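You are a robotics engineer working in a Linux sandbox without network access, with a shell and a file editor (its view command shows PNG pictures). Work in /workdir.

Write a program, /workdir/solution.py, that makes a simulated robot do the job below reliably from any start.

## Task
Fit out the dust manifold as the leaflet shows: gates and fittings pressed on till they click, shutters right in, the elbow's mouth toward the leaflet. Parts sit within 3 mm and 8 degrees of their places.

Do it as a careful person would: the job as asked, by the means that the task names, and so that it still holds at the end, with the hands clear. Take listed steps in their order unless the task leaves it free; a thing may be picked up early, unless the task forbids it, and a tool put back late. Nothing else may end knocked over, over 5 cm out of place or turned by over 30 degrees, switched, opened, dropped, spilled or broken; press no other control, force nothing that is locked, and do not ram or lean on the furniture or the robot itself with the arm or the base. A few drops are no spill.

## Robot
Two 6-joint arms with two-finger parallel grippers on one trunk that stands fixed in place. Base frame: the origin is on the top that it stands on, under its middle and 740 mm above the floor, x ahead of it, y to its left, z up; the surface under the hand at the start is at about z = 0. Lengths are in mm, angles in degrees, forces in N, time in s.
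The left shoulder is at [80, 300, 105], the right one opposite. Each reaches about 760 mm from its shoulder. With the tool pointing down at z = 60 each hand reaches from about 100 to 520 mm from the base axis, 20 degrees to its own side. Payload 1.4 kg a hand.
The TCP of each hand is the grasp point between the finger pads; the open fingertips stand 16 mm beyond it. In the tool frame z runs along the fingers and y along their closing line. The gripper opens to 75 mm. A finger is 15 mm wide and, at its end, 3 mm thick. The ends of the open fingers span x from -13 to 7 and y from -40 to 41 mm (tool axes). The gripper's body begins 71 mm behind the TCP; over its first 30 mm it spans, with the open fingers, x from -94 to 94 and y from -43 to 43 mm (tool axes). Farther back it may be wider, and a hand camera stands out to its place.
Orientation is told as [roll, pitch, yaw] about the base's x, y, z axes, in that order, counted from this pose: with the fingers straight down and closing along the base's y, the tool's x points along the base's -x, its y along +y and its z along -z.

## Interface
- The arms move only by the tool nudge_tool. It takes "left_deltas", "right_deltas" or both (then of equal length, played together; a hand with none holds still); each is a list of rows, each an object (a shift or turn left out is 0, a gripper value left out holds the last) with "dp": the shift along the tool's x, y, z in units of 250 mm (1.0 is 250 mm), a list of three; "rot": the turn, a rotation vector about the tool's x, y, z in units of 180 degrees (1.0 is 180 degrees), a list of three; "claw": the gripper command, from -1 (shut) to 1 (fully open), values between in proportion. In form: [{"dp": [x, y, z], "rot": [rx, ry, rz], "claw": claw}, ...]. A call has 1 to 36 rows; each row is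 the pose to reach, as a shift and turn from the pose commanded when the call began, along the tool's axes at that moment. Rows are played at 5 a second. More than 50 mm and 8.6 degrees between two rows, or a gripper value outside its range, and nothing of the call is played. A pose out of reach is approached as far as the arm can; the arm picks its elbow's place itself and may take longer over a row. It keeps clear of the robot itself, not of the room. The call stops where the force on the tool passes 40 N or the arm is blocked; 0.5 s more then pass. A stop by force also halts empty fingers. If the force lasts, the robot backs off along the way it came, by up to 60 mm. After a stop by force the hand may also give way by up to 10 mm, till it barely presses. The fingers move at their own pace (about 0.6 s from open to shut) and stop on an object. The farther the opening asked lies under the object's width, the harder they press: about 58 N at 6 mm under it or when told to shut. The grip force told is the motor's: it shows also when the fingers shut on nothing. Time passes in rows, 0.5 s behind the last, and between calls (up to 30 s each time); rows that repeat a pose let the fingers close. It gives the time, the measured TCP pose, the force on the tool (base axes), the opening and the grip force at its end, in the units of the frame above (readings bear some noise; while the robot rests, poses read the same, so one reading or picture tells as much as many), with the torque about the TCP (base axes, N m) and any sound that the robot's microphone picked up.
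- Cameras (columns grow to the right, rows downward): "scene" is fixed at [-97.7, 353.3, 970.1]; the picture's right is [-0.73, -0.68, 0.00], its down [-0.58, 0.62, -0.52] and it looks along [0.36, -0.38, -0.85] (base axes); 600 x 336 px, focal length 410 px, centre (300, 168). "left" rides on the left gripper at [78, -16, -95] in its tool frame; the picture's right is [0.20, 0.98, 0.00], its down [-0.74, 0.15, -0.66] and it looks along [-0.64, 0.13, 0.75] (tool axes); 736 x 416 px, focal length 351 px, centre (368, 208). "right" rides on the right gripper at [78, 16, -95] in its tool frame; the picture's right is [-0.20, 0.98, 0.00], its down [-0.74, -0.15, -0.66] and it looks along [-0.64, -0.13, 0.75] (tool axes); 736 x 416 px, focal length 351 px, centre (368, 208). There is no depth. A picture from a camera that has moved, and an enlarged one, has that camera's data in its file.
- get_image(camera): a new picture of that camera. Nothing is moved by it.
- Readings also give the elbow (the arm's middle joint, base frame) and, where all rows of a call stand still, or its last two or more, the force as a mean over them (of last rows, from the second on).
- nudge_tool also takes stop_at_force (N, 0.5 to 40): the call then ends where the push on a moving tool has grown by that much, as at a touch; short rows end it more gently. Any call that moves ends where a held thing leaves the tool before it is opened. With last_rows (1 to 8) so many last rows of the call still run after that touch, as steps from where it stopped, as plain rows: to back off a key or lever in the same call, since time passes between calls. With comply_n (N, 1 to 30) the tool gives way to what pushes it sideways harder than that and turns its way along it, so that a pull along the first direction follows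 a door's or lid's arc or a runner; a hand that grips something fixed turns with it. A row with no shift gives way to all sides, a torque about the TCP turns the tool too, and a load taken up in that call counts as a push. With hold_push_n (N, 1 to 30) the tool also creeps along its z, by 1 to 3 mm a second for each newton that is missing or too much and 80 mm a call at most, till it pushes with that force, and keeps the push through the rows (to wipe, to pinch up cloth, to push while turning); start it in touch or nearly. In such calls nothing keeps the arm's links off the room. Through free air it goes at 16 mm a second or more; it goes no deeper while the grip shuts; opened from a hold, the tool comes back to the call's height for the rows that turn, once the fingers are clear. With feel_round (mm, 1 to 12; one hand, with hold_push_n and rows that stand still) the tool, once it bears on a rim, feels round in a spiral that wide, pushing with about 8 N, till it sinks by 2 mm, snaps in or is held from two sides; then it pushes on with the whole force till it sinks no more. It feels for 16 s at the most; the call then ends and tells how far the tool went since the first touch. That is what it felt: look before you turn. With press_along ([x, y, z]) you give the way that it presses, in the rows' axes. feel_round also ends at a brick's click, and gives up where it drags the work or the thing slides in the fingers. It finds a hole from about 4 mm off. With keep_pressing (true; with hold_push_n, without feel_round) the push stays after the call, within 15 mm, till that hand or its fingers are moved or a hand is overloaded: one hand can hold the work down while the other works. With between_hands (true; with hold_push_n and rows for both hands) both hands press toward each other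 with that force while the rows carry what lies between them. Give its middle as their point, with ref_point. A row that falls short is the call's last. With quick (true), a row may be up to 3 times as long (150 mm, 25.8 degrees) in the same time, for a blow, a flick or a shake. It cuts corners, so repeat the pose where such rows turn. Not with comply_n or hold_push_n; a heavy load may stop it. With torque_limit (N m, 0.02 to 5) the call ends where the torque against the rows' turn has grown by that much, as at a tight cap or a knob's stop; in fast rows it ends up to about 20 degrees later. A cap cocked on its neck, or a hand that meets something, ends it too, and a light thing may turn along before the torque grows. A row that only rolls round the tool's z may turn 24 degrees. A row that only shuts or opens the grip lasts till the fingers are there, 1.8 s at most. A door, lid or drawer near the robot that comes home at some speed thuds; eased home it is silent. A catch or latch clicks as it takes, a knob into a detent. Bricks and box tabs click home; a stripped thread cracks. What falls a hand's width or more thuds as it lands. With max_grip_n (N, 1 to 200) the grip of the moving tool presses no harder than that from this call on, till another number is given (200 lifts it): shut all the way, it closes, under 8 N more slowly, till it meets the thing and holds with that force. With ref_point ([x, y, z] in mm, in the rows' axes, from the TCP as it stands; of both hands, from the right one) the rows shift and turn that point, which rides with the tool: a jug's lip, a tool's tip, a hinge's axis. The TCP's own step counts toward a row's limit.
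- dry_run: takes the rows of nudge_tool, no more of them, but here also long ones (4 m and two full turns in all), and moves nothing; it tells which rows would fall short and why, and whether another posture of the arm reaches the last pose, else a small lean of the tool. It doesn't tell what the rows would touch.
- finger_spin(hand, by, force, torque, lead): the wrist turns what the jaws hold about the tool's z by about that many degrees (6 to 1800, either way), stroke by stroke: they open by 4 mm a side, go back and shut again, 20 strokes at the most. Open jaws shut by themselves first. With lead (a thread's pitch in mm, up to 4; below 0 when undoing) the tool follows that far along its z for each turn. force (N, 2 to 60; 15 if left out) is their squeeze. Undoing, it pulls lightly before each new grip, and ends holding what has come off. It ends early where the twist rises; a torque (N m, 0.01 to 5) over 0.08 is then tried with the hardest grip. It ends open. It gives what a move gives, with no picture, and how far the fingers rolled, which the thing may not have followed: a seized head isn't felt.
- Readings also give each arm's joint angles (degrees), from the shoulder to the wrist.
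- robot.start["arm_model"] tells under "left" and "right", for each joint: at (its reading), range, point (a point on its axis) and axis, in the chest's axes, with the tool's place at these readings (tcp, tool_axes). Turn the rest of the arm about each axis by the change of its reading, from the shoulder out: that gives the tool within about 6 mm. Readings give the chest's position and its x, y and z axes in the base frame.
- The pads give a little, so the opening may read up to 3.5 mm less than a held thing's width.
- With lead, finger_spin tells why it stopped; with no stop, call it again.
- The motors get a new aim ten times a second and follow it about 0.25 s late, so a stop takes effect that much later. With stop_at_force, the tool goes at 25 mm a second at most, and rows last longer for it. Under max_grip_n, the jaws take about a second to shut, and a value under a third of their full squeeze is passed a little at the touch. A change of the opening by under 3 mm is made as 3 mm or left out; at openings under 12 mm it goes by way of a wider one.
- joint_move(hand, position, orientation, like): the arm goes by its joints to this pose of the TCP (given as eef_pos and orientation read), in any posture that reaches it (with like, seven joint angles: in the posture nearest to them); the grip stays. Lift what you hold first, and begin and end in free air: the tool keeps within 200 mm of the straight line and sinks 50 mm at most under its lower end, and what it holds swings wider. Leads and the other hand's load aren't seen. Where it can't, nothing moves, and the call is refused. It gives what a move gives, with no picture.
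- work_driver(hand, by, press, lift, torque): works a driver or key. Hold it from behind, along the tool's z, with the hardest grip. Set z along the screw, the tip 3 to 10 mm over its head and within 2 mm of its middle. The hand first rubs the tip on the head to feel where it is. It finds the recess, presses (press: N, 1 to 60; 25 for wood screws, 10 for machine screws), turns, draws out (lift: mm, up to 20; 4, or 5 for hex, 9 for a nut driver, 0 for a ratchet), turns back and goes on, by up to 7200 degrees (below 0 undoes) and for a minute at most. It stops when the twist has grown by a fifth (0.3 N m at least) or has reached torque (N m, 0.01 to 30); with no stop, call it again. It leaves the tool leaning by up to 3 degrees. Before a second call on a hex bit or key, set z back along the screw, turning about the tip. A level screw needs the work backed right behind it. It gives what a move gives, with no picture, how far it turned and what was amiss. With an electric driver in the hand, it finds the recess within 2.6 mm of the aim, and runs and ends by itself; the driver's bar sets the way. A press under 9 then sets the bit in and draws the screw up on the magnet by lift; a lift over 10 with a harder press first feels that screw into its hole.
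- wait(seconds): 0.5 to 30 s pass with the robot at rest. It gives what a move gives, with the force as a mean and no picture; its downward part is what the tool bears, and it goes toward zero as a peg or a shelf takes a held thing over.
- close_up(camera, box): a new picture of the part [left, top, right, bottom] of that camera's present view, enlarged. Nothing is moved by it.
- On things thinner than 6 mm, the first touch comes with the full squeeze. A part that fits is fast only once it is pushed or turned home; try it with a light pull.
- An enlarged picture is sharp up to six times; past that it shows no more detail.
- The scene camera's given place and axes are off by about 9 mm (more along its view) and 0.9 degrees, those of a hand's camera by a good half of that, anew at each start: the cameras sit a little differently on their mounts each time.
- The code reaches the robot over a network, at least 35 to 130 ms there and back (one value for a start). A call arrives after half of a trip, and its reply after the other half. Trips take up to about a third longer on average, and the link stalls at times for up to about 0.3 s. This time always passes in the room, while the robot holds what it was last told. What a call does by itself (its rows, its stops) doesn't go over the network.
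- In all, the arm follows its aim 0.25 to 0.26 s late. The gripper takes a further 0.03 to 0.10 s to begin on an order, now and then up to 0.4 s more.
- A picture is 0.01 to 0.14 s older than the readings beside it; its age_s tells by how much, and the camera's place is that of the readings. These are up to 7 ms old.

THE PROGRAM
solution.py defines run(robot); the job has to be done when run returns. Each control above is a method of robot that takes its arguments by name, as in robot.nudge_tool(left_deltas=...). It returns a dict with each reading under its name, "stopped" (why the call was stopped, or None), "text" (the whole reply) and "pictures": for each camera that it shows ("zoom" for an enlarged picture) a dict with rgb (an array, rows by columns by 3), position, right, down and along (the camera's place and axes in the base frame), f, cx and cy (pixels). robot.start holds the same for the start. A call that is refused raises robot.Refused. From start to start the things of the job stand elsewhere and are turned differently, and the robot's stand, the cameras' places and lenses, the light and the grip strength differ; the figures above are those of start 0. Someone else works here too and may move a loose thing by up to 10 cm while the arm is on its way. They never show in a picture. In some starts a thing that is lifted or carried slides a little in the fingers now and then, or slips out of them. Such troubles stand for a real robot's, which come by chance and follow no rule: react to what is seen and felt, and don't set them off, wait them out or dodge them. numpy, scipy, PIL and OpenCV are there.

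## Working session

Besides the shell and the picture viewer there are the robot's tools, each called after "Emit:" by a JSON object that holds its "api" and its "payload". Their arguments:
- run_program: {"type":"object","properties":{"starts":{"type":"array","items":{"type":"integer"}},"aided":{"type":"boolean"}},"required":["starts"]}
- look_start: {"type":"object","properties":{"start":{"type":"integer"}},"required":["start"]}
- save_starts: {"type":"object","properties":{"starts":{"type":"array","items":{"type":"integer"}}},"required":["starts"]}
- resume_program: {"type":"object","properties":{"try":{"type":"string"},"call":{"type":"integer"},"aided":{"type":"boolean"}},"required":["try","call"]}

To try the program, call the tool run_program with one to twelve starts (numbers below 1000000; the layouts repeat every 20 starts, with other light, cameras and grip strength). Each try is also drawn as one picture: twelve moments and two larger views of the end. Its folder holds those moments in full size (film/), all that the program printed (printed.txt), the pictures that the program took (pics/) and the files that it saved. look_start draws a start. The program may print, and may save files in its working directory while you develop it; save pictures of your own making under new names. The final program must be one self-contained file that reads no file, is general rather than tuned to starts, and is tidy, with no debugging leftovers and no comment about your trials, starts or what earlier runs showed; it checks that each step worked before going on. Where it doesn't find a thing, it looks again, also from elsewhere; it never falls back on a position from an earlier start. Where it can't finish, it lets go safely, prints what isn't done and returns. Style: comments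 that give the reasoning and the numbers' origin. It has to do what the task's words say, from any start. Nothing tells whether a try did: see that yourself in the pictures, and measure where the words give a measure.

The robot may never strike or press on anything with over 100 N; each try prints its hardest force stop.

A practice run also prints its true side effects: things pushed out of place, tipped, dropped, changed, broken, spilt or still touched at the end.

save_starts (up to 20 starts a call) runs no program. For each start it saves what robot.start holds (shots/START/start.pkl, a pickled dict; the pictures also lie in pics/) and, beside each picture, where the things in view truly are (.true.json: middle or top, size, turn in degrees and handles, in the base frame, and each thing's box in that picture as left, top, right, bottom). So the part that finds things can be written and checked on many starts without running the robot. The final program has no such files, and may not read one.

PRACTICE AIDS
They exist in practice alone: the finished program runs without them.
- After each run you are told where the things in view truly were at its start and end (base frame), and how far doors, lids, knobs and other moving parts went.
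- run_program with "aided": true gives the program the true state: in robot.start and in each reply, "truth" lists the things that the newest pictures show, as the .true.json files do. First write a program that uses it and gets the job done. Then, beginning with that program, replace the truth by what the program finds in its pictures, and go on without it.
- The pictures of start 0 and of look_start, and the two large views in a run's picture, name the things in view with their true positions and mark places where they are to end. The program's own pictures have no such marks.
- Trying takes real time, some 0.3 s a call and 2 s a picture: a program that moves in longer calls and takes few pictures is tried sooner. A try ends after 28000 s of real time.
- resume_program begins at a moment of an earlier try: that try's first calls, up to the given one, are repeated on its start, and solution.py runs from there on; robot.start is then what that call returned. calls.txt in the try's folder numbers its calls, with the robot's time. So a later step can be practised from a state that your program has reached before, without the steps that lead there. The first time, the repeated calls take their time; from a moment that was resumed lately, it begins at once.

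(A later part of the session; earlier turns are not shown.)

View /workdir/tmp/m.png

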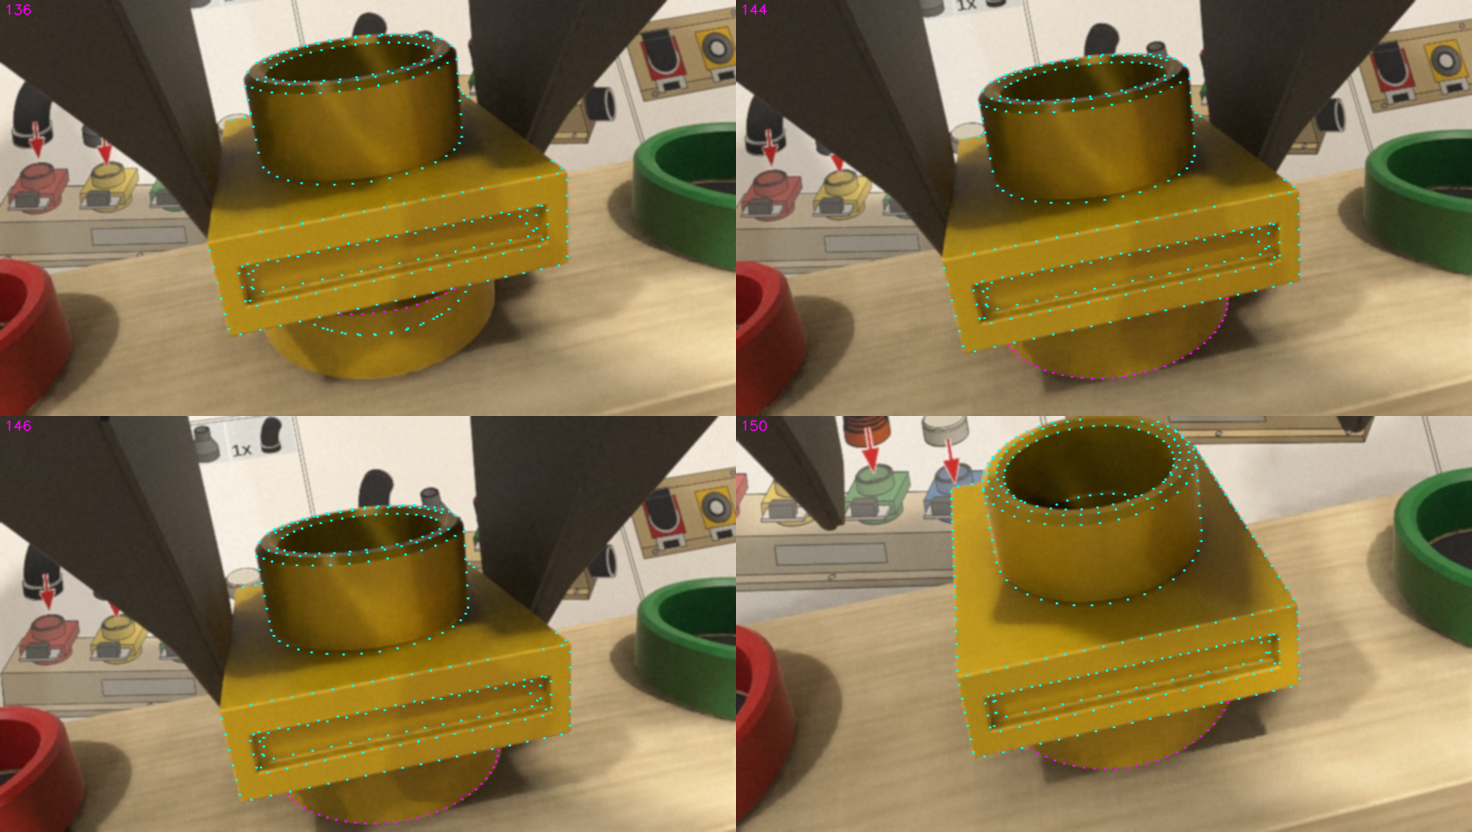

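```bash
cd /workdir; ls; wc -l s/*.py d/*.py; cat build.sh; cat s/00* s/10_geometry.py s/20_mesh.py
```

```text
__pycache__
build.sh
d
dl.py
dump.py
exp
lib.py
mont.py
pics
res.py
runs
s
sh.py
shots
solution.py
src
start0
tmp
   186 s/10_geometry.py
    83 s/20_mesh.py
    64 s/30_gripper.py
   156 s/35_things.py
   145 s/40_vision.py
    66 s/45_manifold.py
   101 s/47_parts.py
   254 s/50_arm.py
   153 s/60_table.py
   183 s/70_scout.py
   127 s/80_plan.py
   147 s/85_work.py
     2 d/blob.py
    73 d/dev.py
    21 d/dry.py
     0 d/fake.py
    13 d/go.py
    17 d/survey.py
  1791 total
#!/bin/bash
# usage: build.sh [dev files...]   (no args: final build)
cd /workdir
cat s/*.py > solution.py
for f in "$@"; do cat d/$f.py >> solution.py; done
python3 -m py_compile solution.py && wc solution.py
import itertools

import cv2
import numpy as np
from scipy.optimize import least_squares
from scipy.spatial.transform import Rotation


# ---------------------------------------------------------------------------------------------
# Poses: 4 x 4 matrices (or stacks of them), in mm and degrees.

def turn(axis, degrees):
    a = np.radians(degrees)
    T = np.tile(np.eye(4), np.shape(a) + (1, 1))
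    i, j = (axis + 1) % 3, (axis + 2) % 3
    T[..., i, i], T[..., i, j], T[..., j, i], T[..., j, j] = np.cos(a), -np.sin(a), np.sin(a), np.cos(a)
    return T


def rx(degrees):
    return turn(0, degrees)


def ry(degrees):
    return turn(1, degrees)


def rz(degrees):
    return turn(2, degrees)


def shift(x, y, z):
    T = np.tile(np.eye(4), np.broadcast(x, y, z).shape + (1, 1))
    T[..., 0, 3], T[..., 1, 3], T[..., 2, 3] = x, y, z
    return T


def inv(T):
    I = np.zeros_like(T)
    I[..., :3, :3] = np.swapaxes(T[..., :3, :3], -1, -2)
    I[..., :3, 3:] = -I[..., :3, :3] @ T[..., :3, 3:]
    I[..., 3, 3] = 1
    return I


def apply(T, points):
    points = np.asarray(points, float)
    if points.ndim == 1:
        return T[..., :3, :3] @ points + T[..., :3, 3]
    return points @ np.swapaxes(T[..., :3, :3], -1, -2) + T[..., None, :3, 3]


def norm(v):
    return np.linalg.norm(v, axis=-1)


def unit(v):
    return v / np.maximum(norm(v), 1e-9)[..., None]


def dot(a, b):
    return np.einsum('...i,...i->...', a, b)


def rotvec(T):
    return Rotation.from_matrix(T[..., :3, :3]).as_rotvec(degrees=True)


def twist(change, pivot):
    """The motion that turns by the rotation vector change[3:] about the pivot and shifts by change[:3]."""
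    T = np.eye(4)
    T[:3, :3] = Rotation.from_rotvec(change[3:], degrees=True).as_matrix()
    T[:3, 3] = pivot + change[:3] - T[:3, :3] @ pivot
    return T


def between(A, B, point=(0, 0, 0)):
    """How a point of pose A shifts, and how A turns, on the way to pose B."""
    return np.r_[apply(B, point) - apply(A, point), rotvec(B @ inv(A))]


def heading(v):
    return np.degrees(np.arctan2(v[..., 1], v[..., 0]))


def wrapped(degrees):
    return (degrees + 180) % 360 - 180


# ---------------------------------------------------------------------------------------------
# Solids, for keeping clear of things: (frame, half sizes in x, y, z, rounding about z).

def box(x0, x1, y0, y1, z0, z1):
    return shift((x0 + x1) / 2, (y0 + y1) / 2, (z0 + z1) / 2), ((x1 - x0) / 2, (y1 - y0) / 2, (z1 - z0) / 2, 0)


def drum(radius, z0, z1):
    return shift(0, 0, (z0 + z1) / 2), (0, 0, (z1 - z0) / 2, radius)


def placed(T, solids):
    return [(T @ frame, size) for frame, size in solids]


def clearance(solids, balls):
    """The gap between each ball (x, y, z, radius) and the nearest solid; gaps over 60 mm are told as 60."""
    flat = balls.reshape(-1, 4)
    gap = np.full(len(flat), 60.0)
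    for frame, (a, b, c, rounding) in solids:
        near = np.flatnonzero(norm(flat[:, :3] - frame[:3, 3]) - flat[:, 3] < 60 + np.hypot(np.hypot(a, b) + rounding, c))
        if len(near):
            p = np.abs((flat[near, :3] - frame[:3, 3]) @ frame[:3, :3]) - (a, b, c)
            out = np.maximum(p, 0)
            side = np.hypot(out[:, 0], out[:, 1]) + np.minimum(np.maximum(p[:, 0], p[:, 1]), 0) - rounding
            d = np.hypot(np.maximum(side, 0), out[:, 2]) + np.minimum(np.maximum(side, p[:, 2]), 0)
            gap[near] = np.minimum(gap[near], d - flat[near, 3])
    return gap.reshape(balls.shape[:-1])


def screened(solids, eye, points):
    """Which lines of sight pass through one of the solids, each taken as a box."""
    hit = np.zeros(np.broadcast(eye[..., 0], points[..., 0]).shape, bool)
    for frame, (a, b, c, rounding) in solids:
        half = np.array([a + 0.9 * rounding, b + 0.9 * rounding, c])
        start, way = (eye - frame[:3, 3]) @ frame[:3, :3], (points - eye) @ frame[:3, :3] + 1e-9
        t0, t1 = (-half - start) / way, (half - start) / way
        hit |= np.maximum(np.minimum(t0, t1).max(-1), 0) < np.minimum(np.maximum(t0, t1).min(-1), 1)
    return hit


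def carried(T, balls):
    points = apply(T, balls[:, :3])
    return np.concatenate([points, np.broadcast_to(balls[:, 3:], points.shape[:-1] + (1,))], axis=-1)


# ---------------------------------------------------------------------------------------------
# The arms' links. Lengths and ranges are those of robot.start["arm_model"]; side is 1 for the
# left arm and -1 for the right, and the six angles count the same way on both.

DOWN = np.diag([-1.0, 1.0, -1.0, 1.0])          # the tool pointing straight down
JOINT_AXES = (2, 1, 1, 1, 0, 2)
LOWEST = np.array([-148.0, -88, 36, -88, -88, -118])     # the elbow is kept well short of straight
HIGHEST = np.array([148.0, 118, 175, 88, 88, 118])


def links(side, q):
    """The frames behind each of the six joints, and the tool's."""
    q = np.moveaxis(np.asarray(q, float), -1, 0)
    base = shift(60, 300 * side, 105) @ rz(q[0])
    upper = base @ shift(20, 0, 0) @ ry(q[1])
    fore = upper @ shift(0, 0, 264) @ ry(q[2] - 90)
    wrist = fore @ shift(245, 0, 60) @ ry(q[3] - 90)
    knuckle = wrist @ shift(0, 0, -74) @ rx(q[4])
    hand = knuckle @ rz(q[5])
    return base, upper, fore, wrist, knuckle, hand, hand @ DOWN @ shift(44, 0, 166.3)


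def tool_pose(side, q):
    return links(side, q)[-1]


def joint_angles(side, T):
    """The joint angles that put the tool at T, elbow up; NaN where it is out of reach."""
    w = apply(T, (-44, 0, -166.3)) - (60, 300 * side, 105)
    swing = heading(w)
    M = rz(-swing) @ T @ DOWN
    pitch = np.arctan2(M[..., 0, 2], M[..., 2, 2])
    r, z = np.hypot(w[..., 0], w[..., 1]) - 20 + 74 * np.sin(pitch), w[..., 2] + 74 * np.cos(pitch)
    upper, fore = 264.0, np.hypot(245, 60)
    cosine = (r * r + z * z - upper ** 2 - fore ** 2) / (2 * upper * fore)
    bend = np.arccos(np.where(np.abs(cosine) <= 1, cosine, np.nan))
    lift = np.arctan2(r, z) - np.arctan2(fore * np.sin(bend), upper + fore * np.cos(bend))
    elbow = bend + np.arctan2(60, 245)
    rest = [lift, elbow, pitch + np.pi - lift - elbow, np.arcsin(np.clip(-M[..., 1, 2], -1, 1)),
            np.arctan2(M[..., 1, 0], M[..., 1, 1])]
    return np.stack([swing] + [np.degrees(a) for a in rest], axis=-1)


def jacobian(side, q, point):
    """Shift (mm) and turn (degrees) of a point that rides on the tool, per degree of each joint."""
    frames = links(side, q)
    axes = np.array([frame[:3, k] for frame, k in zip(frames, JOINT_AXES)])
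    arms = np.array([point - frame[:3, 3] for frame in frames[:6]])
    return np.r_[np.radians(np.cross(axes, arms)).T, axes.T]


# ---------------------------------------------------------------------------------------------
# Meshes, for finding things in pictures by their edges. A skin is (corners, triangles).

def loft(rings, caps=False):
    """A skin over closed rings of equally many points; each runs anticlockwise about the way to the next."""
    rings = np.asarray(rings, float)
    count, n = rings.shape[:2]
    faces = []
    for i in range(count - 1):
        for j in range(n):
            a, b = i * n + j, i * n + (j + 1) % n
            faces += [(a, b, b + n), (a, b + n, a + n)]
    if caps:
        last = (count - 1) * n
        faces += [(0, j + 1, j) for j in range(1, n - 1)] + [(last, last + j, last + j + 1) for j in range(1, n - 1)]
    return rings.reshape(-1, 3), np.array(faces)


def circle(radius, z, n=40):
    a = np.arange(n) * 2 * np.pi / n
    return np.c_[radius * np.cos(a), radius * np.sin(a), np.full(n, z)]


def lathe(profile, n=40):
    return loft([circle(radius, z, n) for radius, z in profile])


def block(x0, x1, y0, y1, z0, z1):
    return loft([[(x0, y0, z), (x1, y0, z), (x1, y1, z), (x0, y1, z)] for z in (z0, z1)], caps=True)


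def moved(T, skin):
    return apply(T, skin[0]), skin[1]


class Mesh:
    """Triangles, which hide things, and short pieces of their edges, which show in a picture."""

    def __init__(self, *skins, piece=3.2):
        triangles, pieces = [], []
        for corners, faces in skins:
            tri = corners[faces]
            normals = np.cross(tri[:, 1] - tri[:, 0], tri[:, 2] - tri[:, 0])
            real = norm(normals) > 1e-6
            triangles.append(tri[real])
            edges = {}
            for t, normal in zip(np.round(tri[real], 4), unit(normals[real])):
                for i in range(3):
                    edges.setdefault(tuple(sorted((tuple(t[i]), tuple(t[i - 1])))), []).append(normal)
            for ends, normals in edges.items():
                flatness = normals[0] @ normals[1] if len(normals) > 1 else -1.0
                if flatness < 0.99999:
                    a, b = np.array(ends)
                    count = int(np.ceil(norm(b - a) / piece))
                    rest = np.r_[unit(b - a), normals[0], normals[-1], flatness]
                    pieces += [np.r_[a + (b - a) * (k + 0.5) / count, rest] for k in range(count)]
        self.triangles = tri = np.concatenate(triangles)
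        self.normals = np.cross(tri[:, 1] - tri[:, 0], tri[:, 2] - tri[:, 0])
        e = np.array(pieces)
        self.at, self.along, self.one_side, self.other_side = e[:, 0:3], e[:, 3:6], e[:, 6:9], e[:, 9:12]
        self.crease = e[:, 12] < 0.94           # a bend of over 20 degrees shows as a step in the shading
        self.corners = np.unique(np.round(tri.reshape(-1, 3), 3), axis=0)
        self.skin = tri.reshape(-1, 3), np.arange(3 * len(tri)).reshape(-1, 3)
        self.middle = (self.corners.min(0) + self.corners.max(0)) / 2

    def facing(self, M):
        """The triangles that face a camera, in its frame; M is the mesh's pose in that frame."""
        tri = apply(M, self.triangles[dot(inv(M)[:3, 3] - self.triangles[:, 0], self.normals) > 0])
        return tri[tri[:, :, 2].min(1) > 5]


def covered(rays, depths, triangles):
    """Which of a camera's rays (x / z, y / z) meet a triangle nearer than the given depths."""
    if not len(triangles) or not len(rays):
        return np.zeros(len(rays), bool)
    flat = triangles[:, :, :2] / triangles[:, :, 2:]
    triangles = triangles[np.all((flat.max(1) > rays.min(0)) & (flat.min(1) < rays.max(0)), axis=1)]
    weights = np.linalg.inv(triangles[np.abs(np.linalg.det(triangles)) > 1e-3]).astype(np.float32)
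    rays = np.c_[rays, np.ones(len(rays))].astype(np.float32)
    a, b, c = (rays @ weights[:, :, k].T for k in range(3))
    return np.any((np.minimum(np.minimum(a, b), c) >= 0) & ((a + b + c) * depths[:, None] > 1), axis=1)

cat: 's/00*': No such file or directory
```

```bash
cd /workdir; cat s/30_gripper.py s/35_things.py
```

```text
# ---------------------------------------------------------------------------------------------
# The gripper in the tool's frame, as measured in its own and in the other hand's camera. The
# right gripper is the mirror image of the left.

FINGER_BACK = np.array([(-63, -94), (-60, -94), (-52, -74.3), (-40, -54.7), (-25, -39.3), (-10, -24.6),
                        (5, -14.0), (16, -3.7)])        # (z, x) along the edge that is far from the camera


def finger_rings(side, opening, near):
    """Cross sections of the finger that is nearer to the camera, or of the other one."""
    base = [(-63, 24.2), (-54.5, 23.6)] if near else [(-60.5, 21.8), (-47.9, 20.8)]
    outer = np.array(base + [(-12.1, 7.1), (16, 2.7)])
    rings = []
    for z in sorted(set(outer[:, 0]) | set(FINGER_BACK[2:, 0])):
        x0, x1 = np.interp(z, *FINGER_BACK.T), np.interp(z, [-60, 16], [9.3, 7])
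        y0, y1 = np.interp(z, [-52, -10], [3.7, 0]), np.interp(z, *outer.T)
        y2 = min(y1, y0 + np.interp(z, [-60, -50, 16], [21, 9, 2]))
        ring = np.array([(x0, y0, z), (x1, y0, z), (x1, y1, z), (x0, y2, z)]) + (0, opening / 2, 0)
        rings.append((ring * (1, -1, 1))[::-1] if near == (side > 0) else ring)
    return rings


def finger_skins(side, opening):
    return [loft(finger_rings(side, opening, near), caps=True) for near in (True, False)]


def gripper_skins(side, opening):
    """All of the gripper that its camera can see: the fingers, the far finger's rack and the palm."""
    rack = sorted((side * (opening / 2 - 37), side * (opening / 2 + 26)))
    return finger_skins(side, opening) + [block(-94, 11, *rack, -72, -60), block(-90, 4, -46, 46, -100, -68)]


def gripper_balls(side, opening):
    """Points on the fingers' faces, and balls that fill the palm, the motors and the camera on its stalk."""
    balls = []
    for z in (16, 11, 5, -3, -12, -25, -40, -52, -62):
        x0 = np.interp(z, *FINGER_BACK.T)
        faces = np.interp(z, [-52, -10], [3.7, 0]), np.interp(z, [-54, -12, 16], [24, 7.1, 2.7])
        balls += [(x, s * (y + opening / 2), z, 0) for x in np.linspace(x0, 7.5, int(2 - x0 / 11))
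                  for y in faces for s in (1, -1)]
    balls += [(x, y, -74, 12) for x in (-80, -55, -30, -5) for y in (-32, 0, 32)]
    balls += [(-44, 0, z, 33) for z in (-100, -135, -170)] + [(-82, 0, -100, 20)]
    balls += [(86, -18 * side, -105, 18)] + [(x, -x / 5 * side, x / 8 - 118, 10) for x in (0, 20, 40, 60)]
    return np.array(balls, float)


def arm_balls(side, q):
    """Balls that fill the arm from the middle of its upper link to the wrist's motor."""
    _, upper, fore, wrist = links(side, q)[:4]
    return np.concatenate([
        carried(upper, np.array([(0, 0, z, 45.0) for z in (110, 160, 210, 264)])),
        carried(fore, np.array([(x, 0, 60, 42.0) for x in (20, 75, 130, 185, 245)])),
        carried(wrist, np.array([(0, 0, -40, 36.0), (62, 0, -74, 42.0), (55, 0, -30, 30.0)]))], axis=-2)


def arm_solids(side, q):
    """Solids round an arm: its foot and upper link, as wide as dry_run keeps the hand off them, and the rest."""
    _, upper, fore, wrist, _, _, tool = links(side, q)
    near = placed(shift(60, 300 * side, 0), [drum(50, 0, 140), box(-35, 40, -110, 110, 0, 66)])
    near += placed(upper, [drum(48, -45, 300)])
    far = placed(fore, [box(-35, 280, -45, 45, -35, 100)]) + placed(wrist, [box(-40, 105, -45, 45, -115, 35)])
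    return near, far + placed(tool, [box(-100, 20, -62, 62, -205, 16), box(20, 105, -40, 40, -125, -85)])


# ---------------------------------------------------------------------------------------------
# The things of the job. Their sizes were measured in close-up pictures. Each part's frame has z
# up and x toward the leaflet when the part is fitted, and its origin at the part's foot.

PORTS = ('red', 'yellow', 'green', 'blue')      # from the robot's left to its right
PITCH, DECK, RING = 90.0, 54.5, 15.8            # between ports; the manifold's top; a port's collar
GATE_BODY, GATE_TOP, SLOT = (15.1, 31.9), 49.25, 23.3
CHAMFER = 1.2


def rim(inner, outer, z):
    return [(outer, z - CHAMFER), (outer - CHAMFER, z), (inner + CHAMFER, z), (inner, z - CHAMFER)]


def socket(depth):
    """The profile of a fitting's foot, from its inner roof round to its outer wall."""
    return [(0, depth), (20.4, depth), (20.4, CHAMFER), (20.4 + CHAMFER, 0), (24.5 - CHAMFER, 0), (24.5, CHAMFER)]


def port(colour):
    return shift(0, (1.5 - PORTS.index(colour)) * PITCH, DECK)


def collar_skin():
    return lathe([(24.7, 0)] + rim(19.7, 24.7, RING) + [(19.7, 1.8)])


def manifold_mesh():
    mesh = Mesh(block(-42, 42, -185, 185, 8, DECK), block(-58.4, 58.4, -185, 185, 0, 8),
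                *[moved(port(colour), collar_skin()) for colour in PORTS])
    mesh.middle = np.array([0, 0, DECK])
    return mesh


def gate_mesh():
    def ring(x, half_width, z0, z1):
        return [(x, -half_width, z0), (x, half_width, z0), (x, half_width, z1), (x, -half_width, z1)]
    throat = (23.4, SLOT - 2.4, SLOT + 2.4)
    body = loft([ring(-18, *throat), ring(-28.6, *throat), ring(-30, 24.6, SLOT - 3.75, SLOT + 3.75),
                 ring(-30, 28, *GATE_BODY), ring(30, 28, *GATE_BODY)], caps=True)
    upper = [(20.05, GATE_BODY[1])] + rim(16, 20.05, GATE_TOP) + [(16, GATE_BODY[1])]
    lower = [(16, GATE_BODY[0])] + [(r, -z) for r, z in rim(16, 20.05, 0)[::-1]] + [(20.05, GATE_BODY[0])]
    return Mesh(body, lathe(upper), lathe(lower))


ELBOW_BEND, ELBOW_AXIS, ELBOW_MOUTH = 30.6, 52.0, 44.1


def elbow_bend(degrees):
    return shift(ELBOW_BEND, 0, ELBOW_AXIS - ELBOW_BEND) @ ry(degrees) @ shift(-ELBOW_BEND, 0, 0)


def elbow_mesh():
    mouth = shift(ELBOW_MOUTH, 0, ELBOW_AXIS) @ ry(90)
    rings = [circle(22.5, 20, 32)] + [apply(elbow_bend(a), circle(22.5, 0, 32)) for a in np.linspace(0, 90, 11)]
    rings += [apply(mouth, circle(r, z, 32)) for r, z in ((22.5, -0.8), (21.7, 0), (18.8, 0), (18, -0.8), (18, -7.5), (0, -7.5))]
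    return Mesh(lathe(socket(18) + [(24.5, 18.8), (23.3, 20), (22.5, 20)]), loft(rings))


def grips(width, centre, turns, leans, frame=np.eye(4), tips=None, past=8, fits=False):
    """Tool poses in a part's frame: (pose, width of what is gripped, lean, fit to put the part in by).

    The fingers close along y turned by each of turns, and lean from straight down toward x. Their
    tips reach so far past the centre, which is raised, if tips is given, till they end at that height.
    """
    found = []
    for lean in leans:
        s, c = np.sin(np.radians(lean)), np.cos(np.radians(lean))
        z = centre[2] if tips is None else tips + past * c + max(8 * s, -3 * s)
        found += [(frame @ shift(centre[0], centre[1], z) @ rz(a) @ ry(-lean) @ DOWN @ shift(1, 0, past - 16), width, lean, fits)
                  for a in turns]
    return found


class Kind:
    """One kind of part: how it looks, what room it takes, how it can lie, and how it can be gripped."""

    def __init__(self, name, mesh, solids, rests, holds, is_round=False, rock=0):
        self.name, self.mesh, self.solids, self.is_round = name, mesh, solids, is_round
        # Each rest is a pose on the table, with the part's middle over the origin.
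        self.rests = []
        for R in rests:
            x, y, _ = apply(R, mesh.middle)
            self.rests.append(shift(-x, -y, -apply(R, mesh.corners)[:, 2].min()) @ R)
        spaced = np.unique(np.floor(mesh.at / 9), axis=0, return_index=True)[1]
        self.balls = np.c_[mesh.at[spaced], np.zeros(len(spaced))]
        holds = [hold for hold in holds if self.can_reach(*hold[:2])]
        self.grip, self.width, self.lean, self.fits = (np.array(column) for column in zip(*holds))
        # A hand that has stood a part up would lie too flat to reach the table. So it lets go with the
        # part tipped on its rim by rock degrees, well short of its balance, and the part settles by itself.
        self.sideways = self.grip[:, 2, 2] > -0.68
        ways = unit(self.grip[:, :3, 2] * (1, 1, 0)) * self.sideways[:, None]
        self.tipped = np.array([twist(np.r_[0, 0, 0, -way[1], way[0], 0] * rock, 23.3 * way) for way in ways])
        hands = np.array([carried(grip, gripper_balls(1, opening_for(width))) for grip, width, _, _ in holds])
        self.over_table = []
        for i, rest in enumerate(self.rests):
            heights = apply(rest if i else rest @ self.tipped, hands[..., :3])[..., 2] - hands[..., 3]
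            level = np.abs(self.grip[:, :3, 1] @ rest[2, :3]) < 0.45
            self.over_table.append(level & ((heights - 8 * (hands[..., 3] > 0)).min(1) > 3))

    def rest_of(self, pose):
        return int(np.argmax([rest[2, :3] @ pose[2, :3] for rest in self.rests]))

    def can_reach(self, grip, width):
        """Whether the open fingers get to a grip, and can shut there, without meeting the part elsewhere."""
        way = grip @ shift(0, 0, -np.array([0, 10, 25, 45]))
        return (clearance(self.solids, carried(way, gripper_balls(1, opening_for(width)))).min() > 1
                and clearance(self.solids, carried(grip, gripper_balls(1, width))).min() > -1.5)


def opening_for(width):
    return min(75.0, width + 20)


ALL_ROUND, SQUARE = range(0, 360, 15), (0, 90, 180, 270)
UPRIGHT = np.eye(4)


def both_ways(*leans):
    return sorted({way * lean for lean in leans for way in (1, -1)})


def make_kinds():
    leans = (-25, -12, 0, 12, 22, 30, 37, 45)
    collar = grips(49, (0, 0, 0), ALL_ROUND, leans, tips=4.5, fits=True)
    gate = Kind('gate', gate_mesh(), [box(-30, 30, -28, 28, *GATE_BODY), drum(20, 0, GATE_TOP)], [UPRIGHT],
                grips(56, (0, 0, 0), [0], leans, tips=12, fits=True)
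                + grips(40, (0, 0, 0), ALL_ROUND, leans, tips=GATE_BODY[1] + 2.5))
    shutter = Kind('shutter', Mesh(block(0, 76, -23, 23, 0, 4), block(0, 12, -12.8, 12.8, 4, 20)),
                   [box(0, 76, -23, 23, 0, 4), box(0, 12, -12.8, 12.8, 4, 20)], [UPRIGHT],
                   grips(25.6, (6, 0, 0), [0], leans, tips=6.5, fits=True) + grips(25.6, (6, 0, 0), [180], leans, tips=6.5)
                   + grips(12, (6, 0, 0), (90, 270), leans, tips=6.5))
    cap = Kind('cap', Mesh(lathe(socket(18) + [(24.5, 22.8), (23.3, 24), (0, 24)])), [drum(24.5, 0, 24)],
               [UPRIGHT], collar, is_round=True)
    cuff_profile = [(18, 18)] + socket(18)[1:] + [(24.5, 18.8), (23.3, 20), (23.3, 51.5), (22, 53.8), (18, 53.8), (18, 18)]
    cuff = Kind('cuff', Mesh(lathe(cuff_profile)), [drum(24.5, 0, 20), drum(23.3, 0, 54)], [UPRIGHT],
                collar + grips(46.6, (0, 0, 42), range(0, 360, 30), leans), is_round=True)
    reducer_profile = socket(18) + [(24.5, 20), (14, 42.4), (14, 62), (11, 62), (11, 42), (0, 42)]
    reducer = Kind('reducer', Mesh(lathe(reducer_profile)), [drum(24.5, 0, 22), drum(22, 22, 29), drum(18.5, 29, 37), drum(14, 37, 62)],
                   [UPRIGHT, ry(104)],
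                   collar + grips(28, (0, 0, 53), (0, 180), both_ways(58, 66, 74, 82, 92, 104, 120, 135, 150), past=6)
                   + grips(49, (0, 0, 11), (-20, 0, 20, 160, 180, 200), both_ways(56, 65, 77, 90, 104, 120, 135, 150), past=6)
                   + grips(62, (0, 31, 0), (0, 180), both_ways(0, 15, 30, 42, 50), frame=rz(-90) @ rx(90), past=4),
                   is_round=True, rock=22)
    leg = shift(0, 0, ELBOW_AXIS) @ ry(90)
    elbow_solids = [drum(24.5, 0, 20)] + placed(leg, [drum(22.5, 28, ELBOW_MOUTH)])
    for a in range(9, 90, 18):
        elbow_solids += placed(elbow_bend(a), [drum(22.5, -7, 7)])
    sideways = both_ways(52, 56, 60, 64, 68, 76, 88, 99, 110, 122, 133, 143)
    elbow = Kind('elbow', elbow_mesh(), elbow_solids, [UPRIGHT, rx(-99) @ rz(-11), rx(99) @ rz(11)],
                 grips(49, (0, 0, 0), (-30, -15, 0, 15, 30, 180), leans, tips=4.5, fits=True)
                 + grips(66.2, (11, 0, 33), (90, 270), sideways) + grips(49, (0, 0, 9), (90, 270), sideways)
                 + grips(45, (0, 0, 36), (90, 270), sideways, frame=leg), rock=12)
    return {kind.name: kind for kind in (gate, shutter, cap, cuff, reducer, elbow)}
```

```bash
cd /workdir; cat s/50_arm.py
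```

```text
# ---------------------------------------------------------------------------------------------
# Driving one arm. Its joints are soft and sticky, and its readings are off by some degrees.

class Setback(Exception):
    """A step didn't come off; the job is taken up again from what can be seen."""


class Hopeless(Exception):
    """The job cannot go on."""


STIFFNESS = np.radians([80, 80, 80, 10, 10, 10]) * 1000     # N mm per degree, from pressing on the table
GIVE = np.array([0.35, 0.06, 0.05, 0.07, 0.1, 0.1])         # how much of a joint's lag hides in its gears
SHUT = 2.0                                                  # empty fingers hide least of the picture like this
LEVER = np.array([7.5, 7.5, 6.0, 4.2, 2.9, 1.0])            # mm at the fingertips per degree, roughly


class Arm:
    """Joint angles q are the true ones: the readings, corrected by the offsets that the cameras find."""

    def __init__(self, robot, name):
        self.robot, self.name, self.side = robot, name, 1 if name == 'left' else -1
        self.offset = np.zeros(6)
        self.band = np.array([[0.7, 1.1, 1.1, 1.0, 1.0, 0.8]] * 2)      # lag by friction, going down and up
        self.aim = None                                                 # the commanded angles, if known
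        self.part = self.grip = None                                    # what it holds, and its pose in the tool
        self.sounds = ''
        self.note(robot.start)
        picture = robot.start['pictures'][name]
        axes = np.c_[picture['right'], picture['down'], picture['along']]
        camera = shift(*picture['position']) @ twist(np.r_[0, 0, 0, rotvec(axes)], np.zeros(3))
        self.mount, self.lens = inv(self.tool) @ camera, View(picture, camera)

    def note(self, reply):
        roll, pitch, yaw = reply[self.name + '_orientation']
        read = joint_angles(self.side, shift(*reply[self.name + '_eef_pos']) @ rz(yaw) @ ry(pitch) @ rx(roll) @ DOWN)
        self.lag = np.zeros(6) if self.aim is None else self.aim - read
        self.bare = read - GIVE * np.r_[np.clip(self.lag[0], -0.6, 0.6), self.lag[1:]]
        self.opening, self.force = reply[self.name + '_grip_width'], np.array(reply[self.name + '_wrist_force'])
        self.sounds += ' '.join(str(value) for key, value in reply.items() if 'sound' in key)

    @property
    def q(self):
        return self.bare + self.offset

    @property
    def tool(self):
        return tool_pose(self.side, self.q)

    def margin(self, q):
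        """How many degrees the tightest joint has left; negative out of range or out of reach."""
        read = q - self.offset
        lift, bend, pitch = np.moveaxis(np.radians(np.cumsum(read[..., 1:4], axis=-1)), -1, 0)
        # The wrist has to stay ahead of the shoulder's upright axis; 8 mm count as a degree.
        ahead = (20 + 264 * np.sin(lift) + 245 * np.sin(bend) - 60 * np.cos(bend) + 74 * np.sin(pitch) - 70) / 8
        return np.nan_to_num(np.minimum(np.minimum(read - LOWEST, HIGHEST - read).min(-1), ahead), nan=-99)

    def anchor(self, q):
        """Go by joint_move. Rows count from the commanded pose, and only this call makes that pose known."""
        aim = np.clip(q - self.offset, LOWEST + 1.5, HIGHEST - 1.5)
        T = tool_pose(self.side, aim)
        angles = Rotation.from_matrix((T @ DOWN)[:3, :3]).as_euler('xyz', degrees=True)
        reply = self.robot.joint_move(hand=self.name, position=T[:3, 3].tolist(), orientation=angles.tolist())
        self.aim = None if reply['stopped'] else aim
        self.note(reply)

    def wake(self, q):
        """Rise from the starting pose, go to q, and find the camera's mount against two backgrounds."""
        mounts = [self.find_mount()]
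        self.robot.nudge_tool(**{self.name + '_deltas': [{'dp': [0, 0, -0.14]}] * 3})
        self.anchor(q)
        self.mount = max(mounts + [self.find_mount()], key=lambda found: found[1])[0]
        self.set_opening(SHUT)

    def play(self, aims, opening=None, **options):
        """Send commanded joint angles as rows."""
        aims = np.clip(aims, LOWEST + 0.5, HIGHEST - 0.5)
        while len(aims):
            steps = inv(tool_pose(self.side, self.aim)) @ tool_pose(self.side, aims[:36])
            # Near half a turn a rotation vector flips over, so each call stays well short of that.
            count = max(1, np.argmax(np.r_[norm(rotvec(steps)), 999] > 120))
            rows = [{'dp': (T[:3, 3] / 250).tolist(), 'rot': (rotvec(T) / 180).tolist()} for T in steps[:count]]
            if opening is not None:
                rows = [dict(row, claw=float(np.clip(opening / 37.5 - 1, -1, 1))) for row in rows]
            reply = self.robot.nudge_tool(**{self.name + '_deltas': rows}, **options)
            trouble = reply['stopped'] or next((key for key in reply if 'out of reach' in key), None)
            self.aim, aims = None if trouble else aims[count - 1], aims[count:]
            self.note(reply)
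            if trouble and 'now the measured one' in trouble:
                self.aim = self.bare
            if trouble and (self.aim is None or len(aims) or 'blocked' not in trouble):
                raise Setback(f'the {self.name} arm was stopped: {trouble}')

    def set_opening(self, opening):
        self.play([self.aim] * 5, opening)

    def leads(self, path, pace):
        """Commands for going through these joint angles, each joint led by as much as friction holds it back."""
        aims, way = [], np.zeros(6)
        for start, end in zip([self.q] + list(path[:-1]), path):
            way = np.where(np.abs(end - start) * LEVER > 0.15, np.sign(end - start), way)
            lead = way * self.band[(way > 0).astype(int), np.arange(6)]
            aims += [np.where(way != 0, q - self.offset + lead, self.aim) for q in spaced(self.side, start, end, pace)[1:]]
        return aims, way

    def sweep(self, aims, opening=None, pace=48):
        """Send the commands in rows of at most pace mm, and let the arm come to rest."""
        rows = [row for start, end in zip([self.aim] + aims[:-1], aims) for row in spaced(self.side, start, end, pace, 8.4)[1:]]
        self.play(rows + rows[-1:] * 2, opening)

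    def follow(self, path, opening=None, pace=30, learn=True):
        before, (aims, way) = self.q, self.leads(path, pace)
        self.sweep(aims, opening)
        if learn:
            # A joint that moved shows its lag; one that stuck needs more lead.
            went, short = (self.q - before) * way, (path[-1] - self.q) * way
            for j in np.flatnonzero(way):
                i = int(way[j] > 0)
                gain = 0.85 * short[j] + (0.06 if abs(went[j]) < 0.04 else 0)
                self.band[i, j] = np.clip(self.band[i, j] + gain, 0.15, 2.8)

    def press(self, T, force, pace=6):
        """Go to T and lead the command so far beyond it that the fingertips would push with this force there."""
        path = self.line(T, pace)
        aims = self.leads(path, pace + 3)[0]
        torque = np.degrees(jacobian(self.side, path[-1], apply(T, (0, 0, 8)))[:3].T @ force)
        self.sweep(aims + [aims[-1] + torque / STIFFNESS], pace=pace + 6)

    def relax(self):
        """Take the command back to where the arm is, so that it neither pushes nor jumps when the fingers open."""
        self.sweep([self.bare], pace=15)

    def line(self, T, step=12):
        """Joint angles along the straight way to the tool pose T."""
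        start = self.tool
        change = between(start, T)
        count = int(max(norm(change[:3]) / step, norm(change[3:]) / 4)) + 1
        path = joint_angles(self.side, np.array([twist(change * k / count, start[:3, 3]) @ start for k in range(1, count + 1)]))
        if self.margin(path).min() < -1:
            raise Setback(f'the {self.name} arm cannot reach along a straight line')
        return path

    def glide(self, T, pace=12, learn=True):
        self.follow(self.line(T, pace), None, pace + 5, learn)

    def settle(self, T, tolerance, tries=5):
        """Bring the tool to T by its readings, to within so many mm and degrees. Tells how far it stays off."""
        for attempt in range(tries + 1):
            miss = between(self.tool, T, (0, 0, 8))
            miss = max(norm(miss[:3]), norm(miss[3:]))
            if miss < tolerance or attempt == tries:
                return miss
            self.glide(T)

    def look(self, at=None, reach=0):
        """A new picture; with a point and a reach (mm) round it, an enlarged one of that much."""
        camera = self.tool @ self.mount
        if at is None:
            picture = self.robot.get_image(camera=self.name)['pictures'][self.name]
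        else:
            c = apply(inv(camera), at)
            half = np.minimum(self.lens.f * reach / max(c[2], 50) * np.array([1.5, 0.85]), self.lens.size / 2)
            centre = np.clip(self.lens.pixels(c), half, self.lens.size - half)
            corners = np.round(np.r_[centre - half, centre + half]).astype(int).tolist()
            picture = self.robot.close_up(camera=self.name, box=corners)['pictures']['zoom']
        view = View(picture, camera)
        view.blank(gripper_skins(self.side, self.opening), self.tool)
        return view

    def lens_now(self):
        """A view without a new picture, to tell which pixels the gripper and its load leave free."""
        self.lens.pose, self.lens.blind[:] = self.mount, 0
        load = [] if self.part is None else [moved(self.grip, self.part.kind.mesh.skin)]
        self.lens.blank(gripper_skins(self.side, self.opening) + load, np.eye(4))
        return self.lens

    def find_mount(self):
        """The camera sits up to a centimetre off its given place; the open fingers show where it is."""
        view = View(self.robot.get_image(camera=self.name)['pictures'][self.name], self.mount)
        mesh, pose = Mesh(*finger_skins(self.side, self.opening), piece=1.6), np.eye(4)
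        prior, eye = np.diag([8.0, 8, 8, 0.35, 0.35, 0.35]) ** 2, self.mount[:3, 3]
        for spread in (7, 6, 5, 4, 3, 3, 2, 2, 1.5, 1, 1, 0.7, 0.5, 0.4):
            edges = Edges(view, mesh, pose, most=900)
            offset, weight, width = edges.match(pose, spread, darker=True)
            use = edges.outline & (edges.at[:, 2] > -55)
            J = edges.rates(pose, eye)
            weighted = J.T * (use * weight / width ** 2 / 3)
            pull = np.linalg.solve(prior, between(pose, np.eye(4), eye))
            pose = twist(np.linalg.solve(weighted @ J + np.linalg.inv(prior), weighted @ offset + pull), eye) @ pose
        return inv(pose) @ self.mount, weight[use].mean()


def spaced(side, start, end, mm, degrees=7.0):
    """Joint angles evenly from start to end, so close that the tool goes at most so far between two."""
    count = 1
    while True:
        path = np.linspace(start, end, count + 1)
        T = tool_pose(side, path)
        steps = inv(T[:-1]) @ T[1:]
        excess = max(norm(steps[:, :3, 3]).max() / mm, norm(rotvec(steps)).max() / degrees)
        if excess <= 1:
            return path
        count = max(count + 1, int(count * excess))


class Calibration:
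    """Finds both arms' joint offsets and the manifold's place from all the pictures that showed it.

    The manifold is screwed to the level table, so each picture of it measures the camera's pose.
    """

    def __init__(self, arms):
        self.arms, self.mounts, self.sightings = arms, [arm.mount for arm in arms], []
        self.values = np.zeros(21)          # each arm: six offsets and its camera's tilt; the manifold: x, y, yaw
        self.doubt = np.r_[[2.5, 2, 2, 3, 3, 3, 0.25, 0.25, 0.25] * 2, 1e4, 1e4, 1e3]

    @property
    def manifold(self):
        return shift(self.values[18], self.values[19], 0) @ rz(self.values[20])

    def count(self, arm):
        return sum(self.arms[s[0]] is arm for s in self.sightings)

    def add(self, arm, fit):
        if not self.sightings:
            self.values[18:] = fit.pose[0, 3], fit.pose[1, 3], heading(fit.pose[:3, 0])
        noise = 3 * np.linalg.inv(fit.firmness + 1e-3 * np.eye(6))
        self.sightings.append((self.arms.index(arm), arm.bare, inv(fit.view.pose) @ fit.pose, noise))
        for softness in (1e4, 200, 25, 25):
            self.improve(softness)
        for k, each in enumerate(self.arms):
            each.offset, each.mount = self.values[9 * k:9 * k + 6].copy(), self.mount(k)

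    def mount(self, k):
        return twist(np.r_[0, 0, 0, self.values[9 * k + 6:9 * k + 9]], np.zeros(3)) @ self.mounts[k]

    def improve(self, softness):
        A, b = np.diag(self.doubt ** -2), -self.values / self.doubt ** 2
        for k, bare, seen, noise in self.sightings:
            side, q = self.arms[k].side, bare + self.values[9 * k:9 * k + 6]
            tool = tool_pose(side, q)
            pose = tool @ self.mount(k) @ seen
            point, miss = apply(pose, (0, 0, DECK)), between(pose, self.manifold, (0, 0, DECK))
            J = np.zeros((6, 21))
            J[:, 9 * k:9 * k + 6] = by_joint = jacobian(side, q, point)
            J[:, 9 * k + 6:9 * k + 9] = np.r_[np.radians(np.cross(tool[:3, :3].T, point - tool[:3, 3])).T, tool[:3, :3]]
            J[[0, 1, 5], [18, 19, 20]] = -1
            # Play and flex leave about a tenth of a degree in each joint; sightings far off count for less.
            weight = np.linalg.inv(noise + 0.1 ** 2 * by_joint @ by_joint.T)
            weight /= 1 + miss @ weight @ miss / softness
            A, b = A + J.T @ weight @ J, b + J.T @ weight @ miss
        self.values += np.linalg.solve(A, b)
```

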